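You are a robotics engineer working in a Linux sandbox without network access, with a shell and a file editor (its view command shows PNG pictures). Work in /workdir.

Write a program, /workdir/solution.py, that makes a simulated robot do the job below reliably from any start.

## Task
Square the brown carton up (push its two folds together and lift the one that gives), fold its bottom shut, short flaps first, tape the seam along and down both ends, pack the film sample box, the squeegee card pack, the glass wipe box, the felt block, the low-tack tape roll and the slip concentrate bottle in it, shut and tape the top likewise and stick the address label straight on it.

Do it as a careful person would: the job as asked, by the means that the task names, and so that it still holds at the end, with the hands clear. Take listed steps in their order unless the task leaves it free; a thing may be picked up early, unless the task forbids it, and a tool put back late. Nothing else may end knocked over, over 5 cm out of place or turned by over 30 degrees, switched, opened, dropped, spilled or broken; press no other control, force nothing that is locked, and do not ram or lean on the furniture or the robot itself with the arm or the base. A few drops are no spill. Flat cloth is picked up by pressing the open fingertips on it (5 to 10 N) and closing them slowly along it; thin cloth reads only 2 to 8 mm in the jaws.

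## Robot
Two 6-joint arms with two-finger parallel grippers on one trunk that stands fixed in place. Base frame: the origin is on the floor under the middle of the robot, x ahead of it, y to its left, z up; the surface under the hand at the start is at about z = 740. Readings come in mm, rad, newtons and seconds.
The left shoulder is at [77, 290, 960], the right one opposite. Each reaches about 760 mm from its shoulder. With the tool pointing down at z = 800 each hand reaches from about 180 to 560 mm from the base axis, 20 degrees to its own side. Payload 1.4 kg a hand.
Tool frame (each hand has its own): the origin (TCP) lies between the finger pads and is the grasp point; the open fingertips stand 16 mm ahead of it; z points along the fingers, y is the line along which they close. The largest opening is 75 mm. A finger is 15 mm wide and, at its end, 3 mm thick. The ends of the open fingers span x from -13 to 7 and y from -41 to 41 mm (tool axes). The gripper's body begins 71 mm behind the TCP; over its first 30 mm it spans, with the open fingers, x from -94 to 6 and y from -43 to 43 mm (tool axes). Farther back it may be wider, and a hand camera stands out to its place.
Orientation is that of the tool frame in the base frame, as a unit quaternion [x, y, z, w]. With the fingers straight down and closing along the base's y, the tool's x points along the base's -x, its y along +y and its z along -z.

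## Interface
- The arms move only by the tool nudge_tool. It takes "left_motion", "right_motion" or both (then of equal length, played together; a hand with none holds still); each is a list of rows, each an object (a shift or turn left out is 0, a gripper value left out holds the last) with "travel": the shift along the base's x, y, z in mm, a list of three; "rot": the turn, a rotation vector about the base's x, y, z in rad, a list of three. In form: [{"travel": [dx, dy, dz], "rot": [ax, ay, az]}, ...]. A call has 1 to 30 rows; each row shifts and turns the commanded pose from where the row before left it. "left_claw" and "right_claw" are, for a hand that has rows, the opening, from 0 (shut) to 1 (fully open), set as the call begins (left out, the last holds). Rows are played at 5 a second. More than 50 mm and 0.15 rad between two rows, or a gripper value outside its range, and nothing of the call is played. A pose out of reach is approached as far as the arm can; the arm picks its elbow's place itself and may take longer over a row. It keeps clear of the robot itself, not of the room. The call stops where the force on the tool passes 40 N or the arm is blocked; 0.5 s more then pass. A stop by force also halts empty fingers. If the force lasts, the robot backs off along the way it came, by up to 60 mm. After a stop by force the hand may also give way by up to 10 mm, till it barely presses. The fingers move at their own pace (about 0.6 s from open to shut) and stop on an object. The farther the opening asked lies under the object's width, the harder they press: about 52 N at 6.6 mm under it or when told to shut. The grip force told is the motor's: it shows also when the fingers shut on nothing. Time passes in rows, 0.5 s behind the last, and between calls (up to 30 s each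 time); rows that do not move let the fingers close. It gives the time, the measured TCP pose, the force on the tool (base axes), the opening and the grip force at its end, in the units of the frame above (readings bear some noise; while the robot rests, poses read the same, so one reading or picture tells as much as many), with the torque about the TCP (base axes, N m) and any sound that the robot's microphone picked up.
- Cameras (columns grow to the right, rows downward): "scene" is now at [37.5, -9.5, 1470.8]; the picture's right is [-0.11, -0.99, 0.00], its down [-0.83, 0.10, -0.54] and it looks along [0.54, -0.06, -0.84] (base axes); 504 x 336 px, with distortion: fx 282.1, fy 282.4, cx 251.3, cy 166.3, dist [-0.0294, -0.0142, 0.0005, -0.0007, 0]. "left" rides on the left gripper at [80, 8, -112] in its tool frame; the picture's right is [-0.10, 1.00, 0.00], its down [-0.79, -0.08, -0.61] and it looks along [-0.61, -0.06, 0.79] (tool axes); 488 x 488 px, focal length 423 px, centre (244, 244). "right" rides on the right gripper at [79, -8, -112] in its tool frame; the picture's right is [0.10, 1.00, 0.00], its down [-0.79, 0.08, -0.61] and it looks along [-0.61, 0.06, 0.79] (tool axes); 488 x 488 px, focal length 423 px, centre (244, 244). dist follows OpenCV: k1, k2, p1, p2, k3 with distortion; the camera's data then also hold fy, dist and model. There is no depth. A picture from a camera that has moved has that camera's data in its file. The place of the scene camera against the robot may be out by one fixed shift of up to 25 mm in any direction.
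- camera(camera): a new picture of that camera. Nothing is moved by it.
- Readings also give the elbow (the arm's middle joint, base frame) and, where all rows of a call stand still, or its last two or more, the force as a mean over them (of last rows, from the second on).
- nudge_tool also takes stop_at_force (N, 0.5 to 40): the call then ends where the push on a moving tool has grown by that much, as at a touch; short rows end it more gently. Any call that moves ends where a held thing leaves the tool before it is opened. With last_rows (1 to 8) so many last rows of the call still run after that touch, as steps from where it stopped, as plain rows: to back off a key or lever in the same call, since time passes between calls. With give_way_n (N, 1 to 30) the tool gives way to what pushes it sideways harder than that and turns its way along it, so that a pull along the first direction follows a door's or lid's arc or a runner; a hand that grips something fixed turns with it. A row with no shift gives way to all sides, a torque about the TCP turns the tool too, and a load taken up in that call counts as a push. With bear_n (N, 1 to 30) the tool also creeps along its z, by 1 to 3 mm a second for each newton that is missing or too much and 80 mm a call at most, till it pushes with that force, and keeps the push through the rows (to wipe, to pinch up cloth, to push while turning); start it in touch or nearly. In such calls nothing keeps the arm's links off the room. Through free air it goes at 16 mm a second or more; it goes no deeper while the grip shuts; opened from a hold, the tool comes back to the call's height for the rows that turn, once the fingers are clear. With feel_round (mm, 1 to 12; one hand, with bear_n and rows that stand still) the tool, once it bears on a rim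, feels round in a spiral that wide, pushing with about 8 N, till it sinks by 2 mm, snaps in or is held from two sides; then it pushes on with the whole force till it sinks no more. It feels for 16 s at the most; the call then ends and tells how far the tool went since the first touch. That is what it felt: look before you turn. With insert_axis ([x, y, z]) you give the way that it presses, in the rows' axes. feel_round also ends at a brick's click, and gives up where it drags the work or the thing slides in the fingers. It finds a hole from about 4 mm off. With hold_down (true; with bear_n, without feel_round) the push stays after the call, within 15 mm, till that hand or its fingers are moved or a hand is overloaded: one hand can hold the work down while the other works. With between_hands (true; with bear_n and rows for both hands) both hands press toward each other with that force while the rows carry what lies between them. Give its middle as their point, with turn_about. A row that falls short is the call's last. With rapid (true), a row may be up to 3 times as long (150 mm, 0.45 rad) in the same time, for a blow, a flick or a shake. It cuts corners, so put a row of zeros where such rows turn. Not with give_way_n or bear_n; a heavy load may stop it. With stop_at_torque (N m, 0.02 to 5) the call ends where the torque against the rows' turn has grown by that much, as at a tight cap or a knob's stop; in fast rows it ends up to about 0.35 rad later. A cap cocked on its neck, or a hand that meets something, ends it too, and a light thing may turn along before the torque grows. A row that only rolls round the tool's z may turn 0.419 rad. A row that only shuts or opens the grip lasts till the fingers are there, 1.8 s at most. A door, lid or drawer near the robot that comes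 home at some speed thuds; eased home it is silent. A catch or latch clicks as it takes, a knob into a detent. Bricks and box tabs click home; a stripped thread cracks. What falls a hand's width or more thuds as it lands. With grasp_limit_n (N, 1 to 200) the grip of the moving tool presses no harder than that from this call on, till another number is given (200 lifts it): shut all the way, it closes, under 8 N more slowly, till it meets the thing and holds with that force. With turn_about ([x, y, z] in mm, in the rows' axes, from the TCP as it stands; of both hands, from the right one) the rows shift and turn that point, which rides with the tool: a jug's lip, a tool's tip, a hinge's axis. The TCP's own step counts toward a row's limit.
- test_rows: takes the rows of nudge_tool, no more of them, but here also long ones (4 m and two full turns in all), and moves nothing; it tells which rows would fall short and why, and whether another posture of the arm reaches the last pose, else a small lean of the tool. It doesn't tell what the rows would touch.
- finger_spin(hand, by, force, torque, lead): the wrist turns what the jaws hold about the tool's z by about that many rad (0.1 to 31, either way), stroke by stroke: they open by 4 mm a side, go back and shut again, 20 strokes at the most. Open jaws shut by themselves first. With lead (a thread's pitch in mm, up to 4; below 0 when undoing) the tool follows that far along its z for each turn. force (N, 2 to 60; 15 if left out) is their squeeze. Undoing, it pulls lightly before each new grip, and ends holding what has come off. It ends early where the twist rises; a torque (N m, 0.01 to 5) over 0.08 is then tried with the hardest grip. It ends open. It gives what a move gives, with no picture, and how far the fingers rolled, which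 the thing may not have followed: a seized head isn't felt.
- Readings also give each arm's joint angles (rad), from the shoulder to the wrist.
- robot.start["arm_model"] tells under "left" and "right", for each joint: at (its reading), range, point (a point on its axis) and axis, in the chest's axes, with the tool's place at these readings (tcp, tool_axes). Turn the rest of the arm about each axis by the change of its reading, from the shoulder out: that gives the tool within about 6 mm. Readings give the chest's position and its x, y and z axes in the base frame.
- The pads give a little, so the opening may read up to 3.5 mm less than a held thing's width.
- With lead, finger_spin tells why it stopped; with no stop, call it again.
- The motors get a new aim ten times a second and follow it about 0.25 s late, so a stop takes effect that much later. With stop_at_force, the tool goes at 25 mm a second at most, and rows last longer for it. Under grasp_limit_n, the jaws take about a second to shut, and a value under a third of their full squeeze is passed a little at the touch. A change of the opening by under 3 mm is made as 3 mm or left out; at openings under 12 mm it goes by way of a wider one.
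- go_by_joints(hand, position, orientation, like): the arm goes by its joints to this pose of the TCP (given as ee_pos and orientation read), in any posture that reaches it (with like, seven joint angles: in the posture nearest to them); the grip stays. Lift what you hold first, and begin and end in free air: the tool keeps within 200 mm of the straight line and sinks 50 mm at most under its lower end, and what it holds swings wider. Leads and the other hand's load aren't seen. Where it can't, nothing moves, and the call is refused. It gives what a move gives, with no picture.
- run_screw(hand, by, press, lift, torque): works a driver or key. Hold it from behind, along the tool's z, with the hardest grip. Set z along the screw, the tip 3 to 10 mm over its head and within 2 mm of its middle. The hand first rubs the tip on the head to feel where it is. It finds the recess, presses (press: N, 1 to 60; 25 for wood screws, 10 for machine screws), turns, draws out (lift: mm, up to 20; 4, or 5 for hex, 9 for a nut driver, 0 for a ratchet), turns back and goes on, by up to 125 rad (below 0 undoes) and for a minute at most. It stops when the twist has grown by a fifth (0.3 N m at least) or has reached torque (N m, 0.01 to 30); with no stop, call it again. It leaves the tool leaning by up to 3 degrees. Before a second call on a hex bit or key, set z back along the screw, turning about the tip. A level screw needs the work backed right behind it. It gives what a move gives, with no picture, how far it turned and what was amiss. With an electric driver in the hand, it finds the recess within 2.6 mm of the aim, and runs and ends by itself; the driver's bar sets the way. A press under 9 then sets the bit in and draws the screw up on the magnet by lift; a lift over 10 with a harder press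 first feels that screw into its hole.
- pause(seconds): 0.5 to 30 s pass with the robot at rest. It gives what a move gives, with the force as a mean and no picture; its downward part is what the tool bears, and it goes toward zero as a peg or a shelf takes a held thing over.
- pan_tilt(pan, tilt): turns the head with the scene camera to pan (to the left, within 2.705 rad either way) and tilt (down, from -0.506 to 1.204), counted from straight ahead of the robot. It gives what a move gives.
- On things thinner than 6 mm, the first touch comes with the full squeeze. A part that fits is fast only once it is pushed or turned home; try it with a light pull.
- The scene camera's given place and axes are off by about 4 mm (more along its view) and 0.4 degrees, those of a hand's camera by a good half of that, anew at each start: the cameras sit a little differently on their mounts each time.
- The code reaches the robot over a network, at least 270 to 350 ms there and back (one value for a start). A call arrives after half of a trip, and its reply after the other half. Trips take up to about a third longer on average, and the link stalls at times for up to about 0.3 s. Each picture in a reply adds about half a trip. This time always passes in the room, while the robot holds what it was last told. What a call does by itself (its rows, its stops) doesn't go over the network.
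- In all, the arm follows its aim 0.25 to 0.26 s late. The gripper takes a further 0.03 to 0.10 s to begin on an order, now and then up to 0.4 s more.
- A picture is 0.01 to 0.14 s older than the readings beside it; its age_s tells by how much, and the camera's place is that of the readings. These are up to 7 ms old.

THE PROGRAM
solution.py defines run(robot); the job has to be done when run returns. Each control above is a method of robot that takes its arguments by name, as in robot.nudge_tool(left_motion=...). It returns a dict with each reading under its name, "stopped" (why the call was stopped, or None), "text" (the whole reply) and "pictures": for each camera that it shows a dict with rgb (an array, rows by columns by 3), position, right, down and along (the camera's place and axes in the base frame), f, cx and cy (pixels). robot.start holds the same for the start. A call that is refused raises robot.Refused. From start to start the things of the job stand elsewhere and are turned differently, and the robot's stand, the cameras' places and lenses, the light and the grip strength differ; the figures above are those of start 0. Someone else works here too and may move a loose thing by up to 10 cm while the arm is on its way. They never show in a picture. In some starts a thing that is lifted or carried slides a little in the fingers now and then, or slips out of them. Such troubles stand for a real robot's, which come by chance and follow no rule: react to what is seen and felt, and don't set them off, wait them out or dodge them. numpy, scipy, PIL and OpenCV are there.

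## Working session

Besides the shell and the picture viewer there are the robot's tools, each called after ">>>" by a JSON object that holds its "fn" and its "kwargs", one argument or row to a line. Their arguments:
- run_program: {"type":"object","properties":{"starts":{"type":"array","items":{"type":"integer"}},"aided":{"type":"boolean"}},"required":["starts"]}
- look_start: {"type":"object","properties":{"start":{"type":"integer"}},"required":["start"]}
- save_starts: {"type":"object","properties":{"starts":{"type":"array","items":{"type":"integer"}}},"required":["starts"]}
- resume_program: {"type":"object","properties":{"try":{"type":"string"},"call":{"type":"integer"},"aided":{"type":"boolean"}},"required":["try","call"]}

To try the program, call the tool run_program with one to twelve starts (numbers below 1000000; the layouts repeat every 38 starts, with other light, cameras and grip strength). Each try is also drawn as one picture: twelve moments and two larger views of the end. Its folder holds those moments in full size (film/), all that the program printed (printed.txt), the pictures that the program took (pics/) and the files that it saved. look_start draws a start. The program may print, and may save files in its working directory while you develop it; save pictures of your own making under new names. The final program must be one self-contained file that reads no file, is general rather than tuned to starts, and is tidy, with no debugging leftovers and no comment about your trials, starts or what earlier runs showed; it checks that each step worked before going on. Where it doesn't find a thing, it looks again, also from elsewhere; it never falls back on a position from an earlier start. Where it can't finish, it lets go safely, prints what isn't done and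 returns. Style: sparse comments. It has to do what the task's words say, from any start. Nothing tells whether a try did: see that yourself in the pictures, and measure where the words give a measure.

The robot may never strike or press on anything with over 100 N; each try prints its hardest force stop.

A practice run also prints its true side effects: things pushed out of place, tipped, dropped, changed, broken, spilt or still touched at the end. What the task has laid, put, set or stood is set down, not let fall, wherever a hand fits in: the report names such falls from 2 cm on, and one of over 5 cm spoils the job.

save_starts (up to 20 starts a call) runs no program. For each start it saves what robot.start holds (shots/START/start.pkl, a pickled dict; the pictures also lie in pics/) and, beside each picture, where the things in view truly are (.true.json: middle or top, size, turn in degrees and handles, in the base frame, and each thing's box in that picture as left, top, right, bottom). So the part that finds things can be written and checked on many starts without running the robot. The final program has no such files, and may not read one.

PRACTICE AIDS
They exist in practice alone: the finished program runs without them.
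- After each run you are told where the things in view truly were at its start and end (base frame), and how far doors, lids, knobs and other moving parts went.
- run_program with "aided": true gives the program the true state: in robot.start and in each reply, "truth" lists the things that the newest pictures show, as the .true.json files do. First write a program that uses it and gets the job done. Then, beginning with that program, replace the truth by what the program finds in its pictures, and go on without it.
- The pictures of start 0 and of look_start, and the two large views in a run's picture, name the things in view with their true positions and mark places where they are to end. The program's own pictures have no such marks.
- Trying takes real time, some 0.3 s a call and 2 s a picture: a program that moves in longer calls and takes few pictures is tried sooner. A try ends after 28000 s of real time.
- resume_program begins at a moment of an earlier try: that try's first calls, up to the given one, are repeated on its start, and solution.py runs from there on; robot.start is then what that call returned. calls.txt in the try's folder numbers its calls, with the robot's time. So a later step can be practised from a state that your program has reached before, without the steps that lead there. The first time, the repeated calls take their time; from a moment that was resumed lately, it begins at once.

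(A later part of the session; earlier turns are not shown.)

>>> {"fn": "resume_program", "kwargs": {
  "try": "081_start73",
  "call": 323,
  "aided": true
}}

```text
start 73: the program ran to its end; ended at 693 s after 11 calls; force stops 0; side effects: none; picture: runs/096_start73/film.png
truly, at the start (base frame, mm): brown carton middle [412.0, -3.0, 742.0], turned -92.0 degrees; film sample box middle [594.0, -68.0, 758.0], turned 101.0 degrees; brown carton inside top [367.0, -1.0, 818.0], turned -92.0 degrees; squeegee card pack middle [254.0, 248.0, 749.0], turned -88.0 degrees; glass wipe box middle [428.0, 387.0, 754.0], turned -130.0 degrees; low-tack tape roll middle [389.0, 185.0, 749.0], turned 4.0 degrees; slip concentrate bottle middle [290.0, 144.0, 775.0], turned -101.0 degrees; address label middle [580.0, -335.0, 815.0], turned -90.0 degrees; red tape gun middle [419.0, -446.0, 769.0], turned 2.0 degrees; brown carton left bottom flap middle [328.0, 36.0, 748.0], turned to 0.0 degrees (shut 90.0, open 0.0); brown carton left wall middle [413.0, 32.0, 748.0], turned to 2.0 degrees (shut 90.0, open 0.0); brown carton front bottom flap middle [323.0, 1.0, 742.0], turned to 0.0 degrees (shut 90.0, open 0.0); brown carton left top flap middle [498.0, 29.0, 748.0], turned to 0.0 degrees (shut 90.0, open 0.0); brown carton right bottom flap middle [320.0, -184.0, 744.0], turned to -0.0 degrees (shut 90.0, open 0.0); brown carton right wall middle [405.0, -188.0, 744.0], turned to 2.0 degrees (shut 90.0, open 0.0); brown carton front top flap middle [501.0, -6.0, 742.0], turned to 0.0 degrees (shut 90.0, open 0.0)
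truly, at the end (base frame, mm): brown carton middle [487.0, -86.0, 895.0], turned -55.0 degrees; film sample box middle [356.0, 450.0, 758.0], turned -122.0 degrees; squeegee card pack middle [502.0, 483.0, 749.0], turned 23.0 degrees; glass wipe box middle [428.0, 387.0, 754.0], turned -130.0 degrees; felt block middle [578.0, 338.0, 752.0], turned 133.0 degrees; low-tack tape roll middle [530.0, 207.0, 749.0], turned 13.0 degrees; slip concentrate bottle middle [347.0, 296.0, 775.0], turned -65.0 degrees; address label middle [580.0, -335.0, 815.0], turned -90.0 degrees; brown carton left wall middle [422.0, 5.0, 818.0], turned to 90.0 degrees (shut 90.0, open 0.0); brown carton right wall middle [552.0, -177.0, 818.0], turned to 90.0 degrees (shut 90.0, open 0.0); brown carton right top flap middle [483.0, -226.0, 819.0], turned to -0.0 degrees (shut 90.0, open 0.0); brown carton left top flap middle [353.0, -45.0, 818.0], turned to 1.0 degrees (shut 90.0, open 0.0); brown carton right bottom flap middle [565.0, -120.0, 819.0], turned to 94.3 degrees (shut 90.0, open 0.0); brown carton front bottom flap middle [528.0, -57.0, 857.0], turned to 90.2 degrees (shut 90.0, open 0.0); label feeder middle [606.0, -335.0, 777.0], turned -90.0 degrees; brown carton front top flap middle [415.0, -137.0, 895.0], turned to 1.0 degrees (shut 90.0, open 0.0)
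truly, parts that move: brown carton left bottom flap turns from 90 (shut) to 0 (open) degrees: 0 at the start, 0 to 90 on the way, 89.9 at the end; brown carton left wall turns from 90 (shut) to 0 (open) degrees: 2 at the start, 2 to 90 on the way, 90 at the end; brown carton front bottom flap turns from 90 (shut) to 0 (open) degrees: 0 at the start, 0 to 90.3 on the way, 90.2 at the end; brown carton left top flap turns from 90 (shut) to 0 (open) degrees: 0 at the start, 0 to 1 on the way, 1 at the end; brown carton right bottom flap turns from 90 (shut) to 0 (open) degrees: -0 at the start, -0 to 95.5 on the way, 94.3 at the end; brown carton right wall turns from 90 (shut) to 0 (open) degrees: 2 at the start, 2 to 90 on the way, 90 at the end; brown carton front top flap turns from 90 (shut) to 0 (open) degrees: 0 at the start, 0 to 1.1 on the way, 1 at the end; brown carton right top flap turns from 90 (shut) to 0 (open) degrees: -0 at the start, -0 to -0 on the way, -0 at the end
682.1 l 8 cmd [ 35. -18.  57.] moved [5. 2. 1.] lead 67 [ 31. -24.  55.] 14 F [-11.  11.   0.] [0.0, 0.01, -0.05, -0.17, 0.07, 0.04] 
682.1 r 8 cmd [-36.  24.   2.] moved [-2.  3.  1.] lead 44 [-32.  28.  12.] 8 F [12. -9. -0.] [0.05, -0.03, 0.06, 0.11, -0.02, -0.01] 
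687.9 l 24 cmd [ 86.  77. -14.] moved [95. 75.  4.] lead 49 [ 22. -22.  37.] 11 F [-7.  8.  5.] [0.02, 0.01, -0.02, -0.18, 0.0, 0.03] 
687.9 r 24 cmd [47. 38.  1.] moved [40. 26. 14.] lead 47 [-26.  40.  -1.] 8 F [-1. -7. -1.] [0.07, 0.0, 0.03, 0.06, -0.05, -0.0] 
[[  0.6   0.   -0.8 475.2]
 [ -0.8   0.   -0.6 -91.4]
 [  0.    1.   -0.  818.5]
 [  0.    0.    0.    1. ]]
```

```bash
cd /workdir && cat src/tape.py
```

```text
# ---------------------------------------------------------------- taping

ROLL, ROLLER, ROLLER_RADIUS, HUB_RADIUS = vec(38, 9, 0), vec(142, -50, -1), 12.0, 38.0
GUN_LEVEL = TABLE + 29
GUN_SOLIDS = [((-16, -45, -29), (92, 63, 29)), ((-153, -30, -15), (-16, -8, 15)), ((85, -63, -29), (154, -15, 25))]
GUN_BALLS = np.array([(38 + 30 * math.cos(a), 9 + 30 * math.sin(a), 0, 30) for a in np.arange(6) * math.pi / 3]
                     + [(x, -19, 0, 17) for x in (-140, -110, -80, -50, -25)]
                     + [(x, y, z, 15) for x, y in ((140, -48), (112, -42), (85, -40)) for z in (-14, 12)])
CARRY_GRIPS = [pose((x, -19, -6), rot(EY, -rad(lean)) @ facing(-EZ, -EX)) for x, lean in ((-68, 0), (-68, 20), (-68, 36), (-68, 50), (-85, 50))]
WORK_GRIP = pose((-50, -19, -6), facing(-EZ, EX))
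END_ROLL, TAIL, LEAN_IN, LEAN_OUT = LENGTH / 2 + BOARD + ROLLER_RADIUS, 51.0, -20.0, 44.0


def gun_at(S, s, z, lean):
    """The gun with its roller's axis at (s, z) over the seam S and its handle leant forward by lean."""
    x, y = vec(-math.sin(lean), 0, -math.cos(lean)), vec(-math.cos(lean), 0, math.sin(lean))
    return S @ pointed((s, 0, z), np.column_stack([x, y, cross(x, y)]), ROLLER)


def gun_balls(grip):
    return placed(inv(grip), GUN_BALLS)


def gun_solids(G):
    return [block(G, *corners) for corners in GUN_SOLIDS]


def fit_hub(view, gun, spread):
    """The numbers x for which the pose gun(x) puts the rim of the red hub where the holding hand's camera shows it."""
    tape = ndimage.binary_opening(view.coloured(31, 13, 0.25)[:300] > 0.5, np.ones((9, 3)))
    columns = np.arange(20, 340, 5)
    rows = tape[:, columns].argmax(0)
    rays = view.rays(np.c_[columns, rows - 0.5][rows > 8])

    def off(x):
        G = inv(gun(x))
        eye, d = apply(G, view.pose[:3, 3]), rays @ G[:3, :3].T
        return np.r_[(np.linalg.norm((eye + d * (24 - eye[2]) / d[:, 2:] - ROLL)[:, :2], axis=1) - HUB_RADIUS) / 0.3, x / spread]
    x = least_squares(off, np.zeros(len(spread)), loss='soft_l1', x_scale=spread).x
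    return x * ((abs(off(x)[:len(rays)]) < 2).sum() > 20)


class Taping:
    def gun_lies(self, G):
        self.gun, self.bot.solids['gun'] = G, gun_solids(G)

    def find_gun(self):
        before = place_of(self.gun)
        x = self.confirm('right', 'gun', lambda x: gun_shape(level(*x, GUN_LEVEL)), gun_colours, before, (6, 6, 0.05))
        if x is not None:
            self.gun_lies(level(*x, GUN_LEVEL))
        return x is not None and norm((x - before) * (1, 1, 100)) < 20

    def gun_merit(self, G, grip):
        return self.bot.merit('right', [G @ grip, shifted(G @ grip, 60 * EZ)], skip=['arm', 'gun', 'table'], opening=60)

    def see_grip(self, *spread):
        """Correct how the gun sits in the fingers: shifted along the tool's axes, and pivoted between the pads."""
        def grip(x):
            return self.gun_grip @ small((*x[:3], 0, x[3], 0))
        hand = self.bot.at('right')
        x = fit_hub(self.look('right'), lambda x: hand @ inv(grip(x)), vec(*spread))
        print('   grip v%d' % self.shots, x * (1, 1, 1, 57.3)) #DEV
        self.gun_grip = grip(x)

    def grip_gun(self, grip):
        """Take the gun by its handle; False if it was not where it should be."""
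        b, arm = self.bot, self.bot.arm['right']
        self.alone('right', shifted(self.gun @ grip, 60 * EZ), claw={'right': 60})
        b.settle('right')
        if not self.find_gun():
            return False
        b.move(right=shifted(self.gun @ grip, 30 * EZ), speed=80)
        b.move(right=self.gun @ grip, speed=80)
        b.settle('right', within=2, tries=1)
        b.move(claw={'right': 0}, rest=3)
        self.note('gun gripped w%.1f' % b.width('right')) #DEV
        self.gun_grip = WORK_GRIP
        if grip is WORK_GRIP:
            self.see_grip(8, 2, 5, 1e-3)
        if abs(b.width('right') - 21.5) > 3 or norm(b.error('right')) > 10 or norm((self.gun_grip - WORK_GRIP)[:3, 3]) > 14:
            self.gun_lies(shifted(self.gun, self.gun[:3, 0] * (WORK_GRIP - self.gun_grip)[0, 3]))
            b.move(claw={'right': 60}, rest=2)
            b.move(right=shifted(self.gun @ grip, 60 * EZ))
            return False
        arm.grasp(4.3, apply(inv(grip), (20, 0, 0)), gun_balls(grip), 60)
        self.gun_home = self.gun if self.gun_home is None else self.gun_home
        del b.solids['gun']
        b.move(right=shifted(self.gun @ grip, 45 * EZ), speed=60)
        return True

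    def lay_gun(self, G, grip):
        b, arm = self.bot, self.bot.arm['right']
        b.travel(right=shifted(G @ grip, 45 * EZ), speed=160)
        b.move(right=shifted(G @ grip, 22 * EZ), speed=80)
        b.settle('right', within=2.5, tries=1)
        b.move(right=G @ grip, speed=40)
        arm.release()
        b.move(right=G @ grip, rest=1)
        b.move(claw={'right': 60}, rest=2)
        b.move(right=shifted(G @ grip, 60 * EZ), speed=120)
        self.gun_lies(G)

    def gun_spots(self, grip):
        """Places near the gun's own where it can be laid from a grip and taken the other way round."""
        others, roll = self.besides('gun'), apply(self.gun, ROLL)
        for turn, x, y in itertools.product(range(35, 96, 10), range(330, 571, 30), range(-640, -309, 30)):
            G = pose((x, y, GUN_LEVEL), rot(EZ, rad(turn))) @ pose(-ROLL)
            points = beads(gun_solids(G), 25)[:, :3]
            room = min(distances(points, others).min() - 25, self.on_table(points) + 15, 20)
            if room > -5 and min(solve_arm('right', G @ g)[1] for g in (grip, WORK_GRIP)) > 0:
                room = min(room, self.off_work(gun_solids(G)), self.gun_merit(G, grip), self.gun_merit(G, WORK_GRIP))
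                yield room - 0.03 * (turn + norm((x + 50, y + 30) - roll[:2])), turn, x, y, G

    def carry_grip(self, *places):
        """The most upright grip on the gun's handle that can be had at these places."""
        grips = [(min(self.gun_merit(G, grip) for G in places) - 3 * k, grip) for k, grip in enumerate(CARRY_GRIPS)]
        return self.choose(grips, 'reach the tape gun', -20)[0]

    def take_gun(self):
        """Get the gun into the hand ready for taping, turning it on the table first if need be."""
        for _ in range(8):
            grip = WORK_GRIP if self.gun_merit(self.gun, WORK_GRIP) > 0 else self.carry_grip(self.gun)
            spot = None if grip is WORK_GRIP else self.choose(self.gun_spots(grip), 'turn the tape gun', -16)[-1]
            if self.grip_gun(grip):
                if spot is None:
                    return
                self.lay_gun(spot, grip)
        raise Trouble('could not take the tape gun')

    def return_gun(self):
        for _ in range(5):
            if abs(twist(inv(self.gun_home) @ self.gun) * (1, 1, 1, 150, 150, 150)).max() < 15:
                return
            places = self.gun, self.gun_home
            grip = WORK_GRIP if min(self.gun_merit(G, WORK_GRIP) for G in places) > 15 else self.carry_grip(*places)
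            if self.grip_gun(grip):
                self.lay_gun(self.gun_home, grip)
                self.find_gun()
        raise Trouble('could not put the tape gun back')

    def seam(self, end):
        """Frame on the shut flaps: x along the seam from right to left, z up."""
        B = self.box.pose
        x = unit(B[:3, 0] * (1, 1, 0))
        x = x * np.sign(x @ (-0.4, 1, 0))
        return pose(apply(B, (0, 0, END[end] * (RIM['front'] + BOARD))), np.column_stack([x, cross(EZ, x), EZ]))

    def tape_path(self, S):
        marks = ((-165, -40, LEAN_IN), (-END_ROLL, -TAIL, LEAN_IN), (-END_ROLL, 0, LEAN_IN), (0, 12, 0),
                 (105, 12, LEAN_OUT - 12), (END_ROLL, 10, LEAN_OUT), (END_ROLL, -TAIL, LEAN_OUT), (END_ROLL + 30, -TAIL, LEAN_OUT - 20))
        return [gun_at(S, s, z, rad(lean)) @ self.gun_grip for s, z, lean in marks]

    def seam_hold(self, S, z, y=0.0):
        return S @ pointed((55, y, z), leaning(math.pi, rad(40), math.pi))

    def side_hold(self, S):
        """Where the left hand can bear on the carton while the gun goes down the far end; a pad's corner could dig into the board."""
        b, left = self.bot, self.bot.arm['left']
        postures = np.array([b.posture('right', T) for T in self.tape_path(S)[4:]])
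        gun, bare = (b.arm['right'].balls(postures, 22, skip) for skip in ([], ['load']))
        for s, heading, lean, roll in itertools.product((-60, -30, 0, 30, 60), (105, 120, 135, 150), (40, 55), (180, 120)):
            T = S @ pointed((s, -50, 0), leaning(rad(heading), rad(lean), rad(roll)))
            score = b.merit('left', [shifted(T, 12 * EZ), shifted(T, 45 * EZ)], skip=['arm', 'carton'], opening=0)
            if score > 0:
                q = b.posture('left', T)
                leading = q - torques('left', q, apply(T, TIP), 16 * EZ) / STIFFNESS
                score = min(score, ball_gaps(gun, left.balls(q, 0)).min() - 10, ball_gaps(bare, left.balls(leading, 0)).min() - 58)
            yield min(score, 25 if roll == 180 else 8) - 0.02 * abs(s), s, heading, lean, roll, T

    def roll_to(self, S, s, z, lean, force, speed=35.0, pull=0.0):
        """Run the roller to a place, bearing on the carton with a force given in the seam's axes and pulling tape along."""
        b = self.bot
        goal, push = gun_at(S, s, z, rad(lean)) @ self.gun_grip, S[:3, :3] @ (force + pull * EX)
        stop = b.move(right=goal, press={'right': push}, speed=speed, spin=0.35, least=3)
        miss = self.roller(S) - (s, 0, z)
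        free = np.asarray(force) == 0
        if abs(miss).max() > 9: print('  miss', miss.round()) #DEV
        if stop or (abs(miss) > np.where(free, 28, 17)).any():
            raise Trouble('the roller has left its track')
        if abs(miss[free]).max() > 3:
            b.move(right=shifted(goal, -S[:3, :3] @ np.clip(miss * free, -12, 12)), speed=30)
        self.rep(S, (s, z)) #DEV

    def roller(self, S):
        return apply(inv(S) @ self.bot.at('right') @ inv(self.gun_grip), ROLLER)

    def glide(self, S, lean, *places, speed=30.0):
        self.bot.move(right=[gun_at(S, s, z, rad(lean)) @ self.gun_grip for s, z in places], speed=speed)

    def tape_shown(self, end):
        """With the hands away, the share of the seam that the tape's deep colour covers, and how far it goes down the left end."""
        self.retire()
        box, view = self.box, self.look('scene')
        closed = box.moved(box.pose, flaps={(wall, end): math.pi / 2 for wall in RIM})
        _, found, closed = self.match(view, closed, False, 40)
        with self.supposing(closed):
            S = self.seam(end)

        def taped(points):
            return sample(view.coloured(31, 10, 0.64), view.project(apply(S, points))) > 0.6
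        along = taped([(s, y, 0) for s in range(-100, 101, 5) for y in (-7, 7)]).mean() * found
        down = 7 + 2 * np.argmin([*taped([(LENGTH / 2 + BOARD, 0, -z) for z in range(8, 80, 2)]), False])
        print('   tape shown v%d' % self.shots, found, along, down) #DEV
        if along > 0.4:
            box.__dict__.update(closed.__dict__)
            self.mind_carton()
        return along, down

    def listen(self):
        """Check by ear that tape has come off the roll since last time, and is still whole."""
        heard, self.bot.heard = self.bot.heard, ''
        if 'rip' not in heard or 'snap' in heard:
            raise Trouble('the tape has not taken')

    def tape(self, end):
        """Hold the flaps shut with the left hand and run the tape up the right end, along the seam and down the left end."""
        b, box = self.bot, self.box
        S = self.seam(end)
        edges = [apply(inv(S) @ box.crease(wall, end, box.flaps[wall, end]), (0, 0, FLAP))[1] for wall in LONG]
        middle, span = np.mean(edges), np.clip(np.ptp(edges) + 28, 64, 75)
        self.together(right=self.tape_path(S)[0], left=self.seam_hold(S, 80, middle), claw={'left': span}, speed=180)
        if self.stirred():
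            raise Trouble('the carton has been moved')
        self.see_grip(1.5, 0.5, 0.5, 0.1)
        b.arm['right'].contact = apply(inv(self.gun_grip), ROLLER)
        b.settle('left')
        b.move(left=self.seam_hold(S, 38, middle), speed=60)
        b.move(left=self.seam_hold(S, 20, middle / 2), press={'left': -10 * EZ}, speed=30)
        stop = b.move(left=self.seam_hold(S, 0), press={'left': -16 * EZ}, claw={'left': 26}, speed=18)
        self.note('seam held') #DEV
        box.flaps.update({(wall, end): math.pi / 2 for wall in RIM})
        if stop or b.error('left')[2] > 16 or not self.survey():
            raise Trouble('the flaps do not close')
        self.ck('held') #DEV
        S = self.tape_up(self.seam(end))
        self.tape_along(S)
        self.tape_down(S)

    def tape_up(self, S):
        """Start the tape on the right end; gives the seam's frame as the wall was felt to be."""
        b = self.bot
        self.glide(S, LEAN_IN, (-END_ROLL - 14, -TAIL), speed=60)
        b.settle('right')
        self.roll_to(S, -END_ROLL, -TAIL, LEAN_IN, (0, 0, 0), speed=20)
        self.roll_to(S, -END_ROLL, -TAIL, LEAN_IN, (5.5, 0, 0))
        self.roll_to(S, -END_ROLL, -30, LEAN_IN, (5.5, 0, 0), speed=25)
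        b.heard = ''
        S = S @ pose((self.roller(S)[0] + END_ROLL, 0, 0))
        self.roll_to(S, -END_ROLL, -9, LEAN_IN, (4.5, 0, 0), speed=15)
        self.roll_to(S, -END_ROLL, -9, LEAN_IN, (0, 0, 0))
        self.listen()
        return S

    def tape_along(self, S):
        b = self.bot
        self.glide(S, LEAN_IN, (-END_ROLL - 3, 8), (-119, 17))
        self.roll_to(S, -103, 15, LEAN_IN, (0, 0, 0), speed=20)
        self.roll_to(S, -102, 12, LEAN_IN, (0, 0, -5))
        self.roll_to(S, -85, 12, LEAN_IN + 3, (0, 0, -6), speed=20)
        self.roll_to(S, -45, 12, -8, (0, 0, -7), pull=1.0)
        self.roll_to(S, 8, 12, 0, (0, 0, -9), pull=1.0)
        self.listen()
        b.move(press={'left': np.zeros(3)}, least=3)
        b.move(left=shifted(b.aim('left'), S[:3, :3] @ (30, 0, 50)), speed=80)
        b.travel(left=self.aside('left'), claw={'left': 0})
        self.roll_to(S, 60, 12, 18, (0, 0, -7), pull=1.0)
        self.roll_to(S, 102, 12, LEAN_OUT - 12, (0, 0, -5.5), speed=25)
        self.listen()

    def tape_down(self, S):
        b = self.bot
        *_, roll, hold = self.choose(self.side_hold(S), 'hold the carton', -5)
        steep = next((a for a in (52, 48) if b.arm['right'].joints(gun_at(S, END_ROLL, -36, rad(a)) @ self.gun_grip)[1] > 0.03), LEAN_OUT)
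        b.travel(left=shifted(hold, 45 * EZ))
        b.move(left=hold, speed=50)
        b.move(press={'left': -(17 if roll == 180 else 11) * EZ}, least=4)
        self.ck('side') #DEV
        self.roll_to(S, 103, 12, LEAN_OUT - 12, (0, 0, 0))
        self.glide(S, LEAN_OUT, (121, 15), (END_ROLL + 4, 6))
        self.roll_to(S, END_ROLL + 2, -16, steep, (0, 0, 0), speed=20)
        self.roll_to(S, END_ROLL, -15, steep, (-4.5, 0, 0))
        self.roll_to(S, END_ROLL, -36, steep, (-5, 0, 0), speed=25)
        self.listen()
        self.roll_to(S, END_ROLL, -TAIL, (steep + LEAN_OUT) / 2, (-5, 0, 0), speed=25)
        b.heard = ''
        self.ck('down') #DEV
        for lean in (36, 29, 22, 15):
            self.roll_to(S, END_ROLL + 0.4 * (LEAN_OUT - lean), -TAIL, lean, (-3, 0, 0))
            if 'snap' in b.heard:
                break
        self.roll_to(S, END_ROLL + 25, -TAIL, lean, (0, 0, 0))
        b.move(press={'left': np.zeros(3)}, least=3)
        b.move(left=shifted(b.aim('left'), 50 * EZ), right=gun_at(S, END_ROLL + 40, -TAIL + 30, rad(lean)) @ self.gun_grip, speed=60)
        b.arm['right'].contact = TIP
        b.travel(left=self.aside('left'))
```

```bash
cd /workdir && sed -n 325,356p runs/081_start97/log.txt | cut -c1-200; echo ......; W=190 tools/lg 81_72 'CK gun bottom' 'CK fold and tape the bottom' | head -90
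```

```text
   >> [1354.5] heard: rip
  roll (-125.5, -51.0) [-127.   -1.  -49.] F [-6. -2. -1.] box 408,-80,792 yaw-38
   INHAND [1356.5] red tape [ 51. -19.  -9.] -> [ 55. -20. -10.] w22.0
   >> [1356.5] heard: rip
  roll (-125.5, -30) [-126.   -0.  -29.] F [-6. -2. -2.] box 408,-80,792 yaw-38
   >> [1359.0] heard: rip
  roll (-125.5, -9) [-125.    2.  -12.] F [-5. -2. -3.] box 408,-80,792 yaw-38
  roll (-125.5, -9) [-126.    3.  -10.] F [-1. -1. -3.] box 408,-80,792 yaw-38
  roll (-103, 15) [-103.   -1.   18.] F [-1. -1. -2.] box 408,-80,792 yaw-38
   >> [1367.3] heard: rip
  roll (-102, 12) [-99.   1.  11.] F [-0. -2.  3.] box 408,-80,792 yaw-38
   >> [1371.0] heard: rip
  roll (-85, 12) [-87.   1.  11.] F [-1. -1.  5.] box 408,-80,792 yaw-38
   >> [1373.9] heard: rip
  roll (-45, 12) [-41.   1.  11.] F [-1. -1.  7.] box 408,-80,792 yaw-38
   >> [1378.4] heard: rip, rip
  roll (8, 12) [ 8. -1. 13.] F [-1. -4.  7.] box 408,-80,792 yaw-38
   >> [1391.0] heard: rip, rip, rip
  roll (60, 12) [63. -1. 13.] F [ 0.  5. 13.] box 408,-80,792 yaw-38
   >> [1395.5] heard: rip, rip
  roll (102, 12) [101.   0.  12.] F [ 3.  7. 14.] box 408,-80,792 yaw-38
   choose hold the carton [24.4, -30, 120, 55, 180]
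   >> [1406.0] stopped in row 4 (left hand): the arm was blocked (hand on something outside); the commanded pose is now the measured one
CK side 1406s call +653 cpu 124
   INHAND [1407.5] red tape [ 55. -20. -10.] -> [ 53. -16.  -9.] w21.8
  roll (103, 12) [106.  -1.  12.] F [ 0. -0. -0.] box 408,-80,792 yaw-38
  roll (127.5, -16) [130.  -2. -14.] F [ 0.  1. -1.] box 408,-80,792 yaw-38
   >> [1416.8] heard: rip
  miss [-20.  12.   6.]
fold and tape the top: the roller has left its track
CK trouble 1417s call +658 cpu 124
   >> [1429.2] heard: snap
......
CK gun bottom 506s call +239
 INHAND [508.3] red tape [ 52. -19. -8.] -> [ 1. -17. 65.] w0.0
 >> [508.3] stopped in row 5 (right hand): the held thing left the tool; the commanded pose is now the measured one
survey v53 517s 0.93 0.99 69 at 434,-95,866 y-44 sh89 Fb50/51 Bb46/47 Lb90/87 Rb91/95
 grip v54 [-79.4 0.1 0.1 -41.5]
 seam held 528s box 428,-94,866 yaw-44 sh90 Bb90 Fb90 Lb90 Rb94 | l e-5,5,4 F-3,2,19 r e-1,-1,-7 F0,0,1 
survey v55 528s 0.92 0.99 64 at 431,-95,866 y-43 sh89 Fb90/90 Bb90/90 Lb90/90 Rb90/94
CK held 528s call +252
 !! margin right -0.19 [-0.15, 0.77, 1.75, -1.72, 1.05, 0.91]
 !! margin right -0.19 [-0.15, 0.77, 1.75, -1.72, 1.05, 0.92]
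 !! margin right -0.21 [-0.13, 0.73, 1.82, -1.75, 1.07, 0.9]
 miss [ 21. 17. -17.]
 !! margin right -0.21 [-0.13, 0.73, 1.82, -1.75, 1.07, 0.9]
 roll (-125.5, -51.0) [-125. -1. -50.] F [0. 0. 1.] box 428,-94,866 yaw-44
 !! margin right -0.21 [-0.13, 0.73, 1.82, -1.75, 1.07, 0.9]
 miss [56. 23. -6.]
fold and tape the bottom: the roller has left its track
CK trouble 539s call +259
 !! margin right -0.2 [-0.14, 0.73, 1.82, -1.74, 1.06, 0.9]
 !! margin right -0.21 [-0.14, 0.73, 1.82, -1.75, 1.07, 0.9]
 !! margin right -0.02 [-0.14, 0.59, 1.77, -1.56, 1.07, 0.9]
survey v57 550s 0.88 0.98 90 at 432,-94,866 y-44 sh89 Fb90/52 Bb90/? Lb90/? Rb90/94
 poster [770.33, -67.03, 0.05, 0.52, 422.32, 303.94]
 stock v57 glass 1.71 [702 103] err [-2. -1.] -0
 stock v57 low-t 1.85 [506 446] err [-2. -1.] 0
 stock v57 squee 1.77 [528 324] err [-2. -0.] 1
 stock v57 film 1.81 [632 263] err [-2. 0.] 0
 stock v57 felt 1.79 [363 237] err [-0. -2.] 0
 stock v57 slip 1.56 [402 349] err [-0. -0.] 0
survey v58 550s 0.88 0.98 90 at 432,-94,866 y-44 sh89 Fb90/52 Bb90/? Lb90/? Rb90/94
 tape shown v58 True 0.0 7
survey v59 550s 0.92 0.97 121 at 432,-95,866 y-44 sh89 Fb49/52 Bb51/? Lb90/? Rb90/94
CK shut bottom 550s call +267
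 confirm v60 0.88 0.90 [ 484. -539. 769.]
 gun gripped w21.8 568s nobox | r e-3,1,-6 F0,-1,-1 
 grip v61 [-3.2 -1.1 4. -0. ]
CK gun bottom 571s call +278
 INHAND [575.3] red tape [ 55. -18. -12.] -> [ 55. -14. -9.] w21.8
 INHAND [579.2] red tape [ 55. -14. -9.] -> [ 57. -16. -5.] w21.8
survey v62 579s 0.92 0.99 68 at 433,-94,866 y-44 sh89 Fb49/52 Bb51/52 Lb90/87 Rb90/94
 grip v63 [-2.3 -0.4 0. 7.4]
 seam held 590s box 428,-91,866 yaw-45 sh90 Bb90 Fb90 Lb90 Rb94 | l e-8,5,3 F-3,2,20 r e0,-2,-7 F0,0,0 
survey v64 590s 0.92 0.99 58 at 432,-91,866 y-45 sh89 Fb90/90 Bb90/90 Lb90/90 Rb90/94
CK held 590s call +289
 roll (-125.5, -51.0) [-127. -2. -49.] F [-0. 0. 1.] box 428,-91,866 yaw-45
 >> [598.6] heard: rip
 INHAND [599.8] red tape [ 57. -16. -5.] -> [ 58. -17. -9.] w21.8
 roll (-125.5, -51.0) [-126. 1. -49.] F [-5. -0. 1.] box 428,-91,866 yaw-45
 roll (-125.5, -30) [-126. 0. -32.] F [-6. 1. 2.] box 428,-91,866 yaw-45
 roll (-125.5, -9) [-126. 1. -9.] F [-5. 1. 0.] box 428,-91,866 yaw-45
 INHAND [607.1] red tape [ 58. -17. -9.] -> [ 57. -17. -5.] w21.8
 roll (-125.5, -9) [-126. 0. -11.] F [-0. 0. 1.] box 428,-91,866 yaw-45
fold and tape the bottom: the tape has not taken
CK trouble 607s call +300
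 INHAND [617.1] red tape [ 57. -17. -5.] -> [ 61. -15. -7.] w21.8
 >> [617.1] heard: snap
survey v66 632s 0.88 0.98 85 at 430,-91,866 y-44 sh89 Fb90/51 Bb90/? Lb90/? Rb90/94
 poster [770.34, -67.03, 0.05, 0.52, 422.31, 303.92]
 stock v66 glass 1.71 [702 103] err [-2. -1.] 0
 stock v66 low-t 1.86 [506 446] err [-2. -1.] 0
 stock v66 squee 1.76 [528 324] err [-2. -0.] 1
 stock v66 film 1.81 [632 263] err [-2. 0.] 0
 stock v66 felt 1.80 [363 237] err [-0. -2.] 1
 stock v66 slip 1.59 [402 349] err [-0. -0.] 0
survey v67 632s 0.88 0.98 88 at 430,-91,866 y-44 sh89 Fb90/51 Bb90/? Lb90/? Rb90/94
 tape shown v67 True 0.0 7
survey v68 632s 0.94 0.97 123 at 431,-91,866 y-44 sh89 Fb50/51 Bb52/? Lb90/? Rb90/94
CK shut bottom 632s call +313
 confirm v69 0.88 0.91 [ 497. -544. 769.]
 gun gripped w21.8 650s nobox | l e-3,-2,-1 F0,0,-1 
 grip v70 [-1. -0.3 0. 0. ]
CK gun bottom 652s call +324
 INHAND [656.9] red tape [ 54. -18. -8.] -> [ 54. -13. -7.] w21.8
 INHAND [660.8] red tape [ 54. -13. -7.] -> [ 49. -15. -6.] w21.8
survey v71 661s 0.91 0.99 67 at 431,-90,866 y-45 sh90 Fb50/51 Bb52/53 Lb90/87 Rb90/94
 grip v72 [ 2.7 -2.4 -0.1 2.7]
 seam held 671s box 428,-88,866 yaw-45 sh90 Bb90 Fb90 Lb90 Rb94 Bt2 | l e-7,4,3 F-3,2,19 r e0,-1,-7 F0,0,2 
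survey v73 671s 0.91 0.99 60 at 431,-90,866 y-44 sh89 Fb90/90 Bb90/90 Lb90/90 Rb90/94
CK held 671s call +335
 roll (-125.5, -51.0) [-128. -1. -52.] F [-0. 0. 1.] box 428,-88,866 yaw-45
 >> [680.1] heard: rip
 INHAND [681.2] red tape [ 49. -15. -6.] -> [ 51. -17. -9.] w21.8
 roll (-125.5, -51.0) [-124. 3. -53.] F [-5. -0. 1.] box 428,-88,866 yaw-45
 >> [683.1] heard: rip
 roll (-125.5, -30) [-125. 0. -31.] F [-6. 0. 2.] box 428,-88,866 yaw-45
 >> [686.3] heard: rip
 roll (-125.5, -9) [-125. 1. -9.] F [-5. 0. 1.] box 428,-88,866 yaw-45
 INHAND [689.1] red tape [ 51. -17. -9.] -> [ 49. -16. -6.] w21.8
 roll (-125.5, -9) [-128. -0. -12.] F [-0. 1. 1.] box 428,-88,866 yaw-45
 roll (-103, 15) [-105. 0. 12.] F [-0. 0. 1.] box 428,-88,866 yaw-45
```

```bash
cd /workdir && cat src/fold.py; grep -n "except Trouble\|suppress(Trouble)" src/*.py | cut -c1-100
```

```text
# ---------------------------------------------------------------- folding

RIDGES = np.array([(-44, 12, -46), (-44, -12, -46), (4, 17, -46), (4, -17, -46)], float)


def pointed(point, R, contact=TIP):
    return pose(np.asarray(point, float) - R @ contact, R)


def leaning(heading, lean, roll=0.0):
    """Tool axes with the fingers leant from straight down towards a heading; the camera is on top at no roll."""
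    d = vec(math.cos(heading), math.sin(heading), 0)
    return facing(d * math.sin(lean) - EZ * math.cos(lean), d * math.cos(lean) + EZ * math.sin(lean)) @ rot(EZ, roll)


def sole_path(C, heading, roll, angles):
    """Poses that bear down on a flap's free edge with a flank of the shut fingers; heading 0 is tips inward."""
    toes = math.copysign(1, math.cos(heading))
    R = leaning(heading - math.pi / 2, rad(55), roll)
    ridges = RIDGES @ R.T
    rise = np.arctan2(ridges[:, 2], toes * ridges[:, 1])
    ridge = unit(RIDGES[np.argmin(rise)])
    reach = abs(math.cos(rise.min())) / max(abs((R @ ridge)[1]), 0.5)
    for angle in angles:
        slope = rad(np.interp(angle, (0, 15, 35), (16, 10, 0)))
        want = -toes * slope + rad(np.interp(angle, (65, 95), (0, 13 * (toes > 0))))
        contact = TIP + ridge * 26 * reach + vec(5 * np.sign(ridge[0]), 3 * np.sign(ridge[1]), -2)
        T = pointed(rot(EX, rad(angle)) @ (0, BOARD, FLAP), rot(EX, toes * (want - rise.min())) @ R, contact)
        yield C @ T, contact, C[:3, :3] @ (0, -math.tan(slope), -1)


class Folding:
    def choose(self, options, what, least=0.0):
        """The best of (score, ...) options; one that was tried before yields to others that are nearly as good."""
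        def name(option):
            return (what, *[a for a in option[1:] if isinstance(a, (int, str))])
        options = list(options)
        best = max((o for o in options if o[0] >= least - 5 * min(self.attempt, 3)), key=lambda o: o[0] - 4 * self.tried[name(o)], default=None)
        if best is None:
            print('   best', max([o[0] for o in options], default=None)) #DEV
            raise Trouble('found no way to ' + what)
        self.tried[name(best)] += 1
        print('   choose', what, [round(float(a), 1) if isinstance(a, float) else a for a in best if isinstance(a, (int, float, str))]) #DEV
        return best[1:]

    def aside(self, h):
        return pose((210, SIGN[h] * 470, 1010), facing((0.25, 0, -1), -EX))

    def alone(self, h, T, **how):
        """Bring one hand to T with the other out of its way."""
        b, o = self.bot, OTHER[h]
        near = b.gaps(h, b.posture(h, T), skip=[*b.solids, 'table'])[0] < 90
        b.travel(**{h: T}, **({o: self.aside(o)} if near else {}), **how)

    def together(self, **how):
        try:
            self.bot.travel(**how)
        except Trouble:
            self.bot.travel(left=self.aside('left'))
            self.bot.travel(**how)

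    def pinches(self, end, spot):
        """Ways to pinch the upper flap at one end of the lying carton and to stand it on or near a spot."""
        b, box = self.bot, self.box
        wall = max(LONG, key=lambda w: box.crease(w, end)[2, 3])

        def pinch(tilt, slant, along, side):
            return box.crease(wall, end, -tilt) @ pose((along, BOARD / 2, 55), facing((math.sin(slant), 0, -math.cos(slant)), side * EX))

        def way(start, goal):
            inward = -(goal @ inv(box.pose) @ box.crease(wall, end))[:3, 1]
            A, B = shifted(start, 45 * EZ), shifted(goal, 30 * EZ + 25 * inward)
            return [shifted(blend(A, B, t), 45 * math.sin(math.pi * t) * EZ) for t in np.linspace(0, 1, 9)] + [shifted(goal, 12 * EZ + 18 * inward)]
        offsets = np.array([(0, 0, 0), (0, 0, -0.14), (-20, 0, 0), (15, -15, -0.14), (-45, -10, 0), (-70, -40, -0.1)])
        goals = [(0.25 * norm(d * (1, 1, 150)), standing(*(spot + d + (0, 0, half)), end)) for d in offsets for half in (0, math.pi)]
        goals = [(cost, goal.pose) for cost, goal in goals if norm(rotvec(goal.pose @ inv(box.pose))) < 2.1 and self.standing_room(goal, 75) > -20]
        for h, tilt, slant, along, side in itertools.product(SIDES, (15, 25), range(-60, 61, 15), (-40, 0, 40), (1, -1)):
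            grip, held = pinch(rad(tilt), rad(slant), along, side), inv(box.pose) @ pinch(0, rad(slant), along, side)
            ends = [(cost, goal) for cost, goal in goals if solve_arm(h, goal @ held)[1] > 0]
            if not ends or solve_arm(h, grip)[1] < 0:
                continue
            room = min(b.merit(h, [grip], skip=['carton', 'arm']), b.merit(h, [grip @ pose((0, 0, -55))], opening=60, skip=['arm']))
            for cost, goal in ends if room > 0 else []:
                path = [T @ held for T in way(grip @ inv(held), goal)]
                score = min(room, b.merit(h, path + [goal @ held @ pose((0, 0, -40))], skip=['carton', 'arm']))
                yield score - 0.1 * (tilt - 15) - 0.03 * abs(along) - cost, h, tilt, slant, along, grip, held, path, goal

    def stand_up(self, end, spot):
        b, box = self.bot, self.box
        h, tilt, _, _, grip, held, path, goal = self.choose(self.pinches(end, spot), 'stand the carton up', -20)
        arm = b.arm[h]
        astride = shifted(grip, -0.9 * tilt * EZ)
        self.alone(h, astride @ pose((0, 0, -55)), claw={h: 60})
        if self.stirred():
            return
        b.settle(h)
        b.move(**{h: astride}, speed=60)
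        b.move(**{h: grip}, claw={h: 0}, least=3, rest=3)
        self.note('pinched w%.1f' % b.width(h)) #DEV
        if not 0.5 < b.width(h) < 8:
            b.move(claw={h: 60}, rest=2)
            b.move(**{h: astride @ pose((0, 0, -55))})
            raise Trouble('the flap is not in the fingers')
        arm.grasp(1.0, inv(held)[:3, 3], arm.holds, 60)
        b.move(**{h: path[:-1]}, speed=110, spin=0.45, rest=2)
        self.note('path') #DEV
        b.move(**{h: [path[-1], shifted(goal, -4 * EZ) @ held]}, speed=35)
        self.note('down') #DEV
        arm.release()
        b.move(claw={h: 30}, rest=2)
        self.note('open') #DEV
        b.move(**{h: [goal @ held @ pose((0, 0, -40)), shifted(goal @ held @ pose((0, 0, -50)), 15 * EZ)]}, speed=70)
        self.resurvey([box.moved(goal), box.moved(box.pose)])

    def soles(self, wall, end, hands, shifts):
        """Ways to fold a flap inward, each with its score."""
        b, box = self.bot, self.box
        angles = np.linspace(deg(box.flaps[wall, end]), 86, 10)
        rest = {'carton': box.solids(but=[(wall, end)] + [(w, end) for w in RIM if box.flaps[w, end] > rad(30 if wall in LONG else 70)])}
        for h, shift, heading, roll in itertools.product(hands, shifts, (0, 20, -20, 180, 160, 200), range(-90, 91, 30)):
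            C = shifted(box.crease(wall, end), shift * self.seam(end)[:3, 0])
            steps = list(sole_path(C, rad(heading), rad(roll), angles))
            sweep = [shifted(steps[0][0], 30 * EZ)] + [T for T, _, _ in steps[::3]]
            score = b.merit(h, sweep, skip=['arm'], opening=0, instead=rest)
            yield score - 10 * abs(math.sin(rad(heading))) - 0.04 * (abs(roll) + abs(shift)), h, shift, heading, roll, sweep, steps

    def pins(self, wall, end, beside):
        """Ways to hold a flap down with the left fingertips while the one on the wall beside is folded."""
        b, box = self.bot, self.box
        C, leftward = box.crease(wall, end), self.seam(end)[:3, 0]
        away = np.sign(C[:3, 0] @ (leftward if wall in LONG else C[:3, 3] - box.crease(beside, end)[:3, 3]))
        rest = {'carton': box.solids(but=[(wall, end)])}
        angles = np.linspace(min(box.flaps[wall, end], rad(85)), math.pi / 2, 3)
        for out, veer, lean, roll in itertools.product((65, 85) if wall in LONG else (20, 32), (0, 20, -20), (15, 30, 45, 55), (180, 135, 225, 90, -90)):
            R = leaning(heading_of(-leftward) + rad(veer), rad(lean), rad(roll))
            poses = [pointed(apply(box.crease(wall, end, a), (away * out, BOARD, 50)), R) for a in angles]
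            poses = [shifted(poses[0], z * EZ) for z in (60, 15)] + poses
            yield b.merit('left', poses[::2], skip=['arm', 'fingers'], opening=0, instead=rest) - 0.03 * lean, out, veer, lean, roll, poses

    def pairs(self, soles, pins, besides=()):
        """Ways to fold a flap with the right hand while the left one, also clear of some poses besides, pins another."""
        b = self.bot
        soles, pins = (sorted(options, key=lambda o: -o[0])[:n] for options, n in ((soles, 20), (pins, 50)))
        down, up = (b.arm['left'].balls(np.array([b.posture('left', o[-1][k]) for o in pins]), 0) for k in (-1, 0))
        for score, _, *way, sweep, steps in soles:
            right = [b.arm['right'].balls(b.posture('right', T), 0) for T in [*sweep, *besides]]
            room = np.min([ball_gaps(down, r) for r in right] + [ball_gaps(up, right[-1 if besides else 0])], 0) - 8
            for (own, *how, poses), gap in zip(pins, room):
                yield min(score, own, gap) + 0.1 * min(own, gap, 25), *way, *how, sweep, steps, poses

    def pin(self, poses, force):
        b = self.bot
        b.move(left=poses[1], speed=80)
        b.settle('left', within=2)
        b.move(left=poses[2:], press={'left': -force * EZ}, speed=35)
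        self.note('pinned') #DEV

    def unpin(self, poses):
        self.bot.move(left=poses[1::-1], press={'left': np.zeros(3)}, speed=80)

    def bear(self, h, steps, force):
        """Bring a flap down under the hand's flank; gives the poses passed, which are all unless it jammed or was missed."""
        b = self.bot
        b.settle(h, within=2.5)
        b.move(**{h: steps[0][0]}, speed=50)
        for begin, end in ((1, 3), (3, 5), (5, 7), (7, 10)):
            b.arm[h].contact = steps[end - 2][1]
            stop = b.move(**{h: [T for T, _, _ in steps[begin:end]]}, press={h: force * steps[end - 1][2]}, speed=35)
            self.note('press') #DEV
            if stop or not -42 < b.error(h)[2] < 22:
                return [T for T, _, _ in steps[:end - 1]]
        return [T for T, _, _ in steps]

    def ease(self, h, passed, above):
        back = passed[-2:2:-1] + [shifted(passed[min(2, len(passed) - 1)], 15 * EZ), above]
        self.bot.move(**{h: back}, press={h: np.zeros(3)}, speed=90)
        self.bot.arm[h].contact = TIP

    def fold_short(self, wall, end, dwell):
        b = self.bot
        h, *_, sweep, steps = self.choose(self.soles(wall, end, SIDES, [0]), 'fold a short %s flap' % end, -8)
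        self.alone(h, sweep[0], claw={h: 0})
        if not self.stirred():
            passed = self.bear(h, steps, 5.5)
            if len(passed) == len(steps):
                b.pause(dwell)
                self.box.flaps[wall, end] = rad(50)
            self.ease(h, passed, sweep[0])

    def long_ways(self, wall, end, pins, besides=()):
        return self.pairs(self.soles(wall, end, ['right'], (-15, -45, -70)), pins, besides)

    def fold_long(self, end, near, first, second):
        """Fold both long flaps with the right hand, while the left pins the near short flap and then the first long one."""
        b, box = self.bot, self.box
        what = 'fold the long %s flaps' % end
        *_, sweep, steps, pin = self.choose(self.long_ways(first, end, self.pins(near, end, first)), what, -8)
        self.together(left=pin[0], right=sweep[0], claw={'left': 0, 'right': 0})
        if self.stirred():
            return
        self.pin(pin, 3.5)
        passed = self.bear('right', steps, 8.0)
        self.unpin(pin)
        if len(passed) == len(steps):
            box.flaps.update({(first, end): rad(90), (near, end): rad(90)})
            self.survey()
            pin = self.choose(self.long_ways(second, end, self.pins(first, end, second), sweep), what, -8)[-1]
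            b.travel(left=pin[0])
            self.pin(pin, 6.5)
            self.ease('right', passed, sweep[0])
            self.survey()
            *_, sweep, steps, _ = self.choose(self.long_ways(second, end, [(25, pin[-1:])]), what, -8)
            b.travel(right=sweep[0])
            passed = self.bear('right', steps, 8.0)
            if len(passed) == len(steps):
                b.pause(15)
                box.flaps[second, end] = rad(52)
            self.unpin([pin[0], shifted(pin[1], 10 * EZ)])
            box.flaps[first, end] = rad(52)
        self.ease('right', passed, sweep[0])

    def straddles(self, wall, end, depth):
        b, box = self.bot, self.box
        C, rest = box.crease(wall, end), {'carton': [box.flap(w, end) for w in LONG]}
        for h, side, lean in itertools.product(SIDES, (1, -1), range(-45, 46, 5)):
            R = facing((math.sin(rad(lean)), 0, -math.cos(rad(lean))), side * EX)
            poses = [C @ pointed((0.5 * depth * math.tan(rad(lean)), -15, z), R) for z in (65, 20, 0, -depth)]
            score = b.merit(h, poses, skip=['carton', 'arm'], opening=60)
            if score > -10:
                yield min(score, b.merit(h, poses, skip=['arm'], opening=60, instead=rest) + 8) - 0.1 * abs(lean), h, lean, poses

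    def break_crease(self, wall, end, depth, gap, dwell):
        """With a finger each side of the wall, bend the flap well past level so that it stays down."""
        b, box = self.bot, self.box
        h, _, (above, touch, level, deep) = self.choose(self.straddles(wall, end, depth), 'set the %s %s flap' % (wall, end), -8)
        self.alone(h, above, claw={h: 60})
        if self.stirred():
            return
        b.settle(h, within=2)
        b.move(**{h: [touch, level]}, press={h: -7 * EZ}, speed=50)
        self.note('level') #DEV
        if b.error(h)[2] < 15:
            b.move(**{h: deep}, press={h: -6 * EZ}, speed=40)
            self.note('deep') #DEV
            b.move(**{h: shifted(deep, 8 * box.crease(wall, end)[:3, 1])}, claw={h: gap}, press={h: -4 * EZ}, least=2, rest=2)
            self.note('squeezed') #DEV
            b.pause(dwell)
            b.move(**{h: deep}, claw={h: 60}, least=2, rest=1)
            box.flaps[wall, end] = rad(87)
        b.move(**{h: [level, above]}, press={h: np.zeros(3)}, speed=90)
src/fold.py:60:        except Trouble:
src/job.py:150:        with contextlib.suppress(Trouble):
src/job.py:154:            with contextlib.suppress(Trouble):
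src/job.py:158:                with contextlib.suppress(Trouble):
src/job.py:160:                with contextlib.suppress(Trouble):
src/label.py:81:        except Trouble:
src/plan.py:118:            except Trouble as why:
src/sight.py:146:                with contextlib.suppress(Trouble):
src/sight.py:313:            with contextlib.suppress(Trouble):
```

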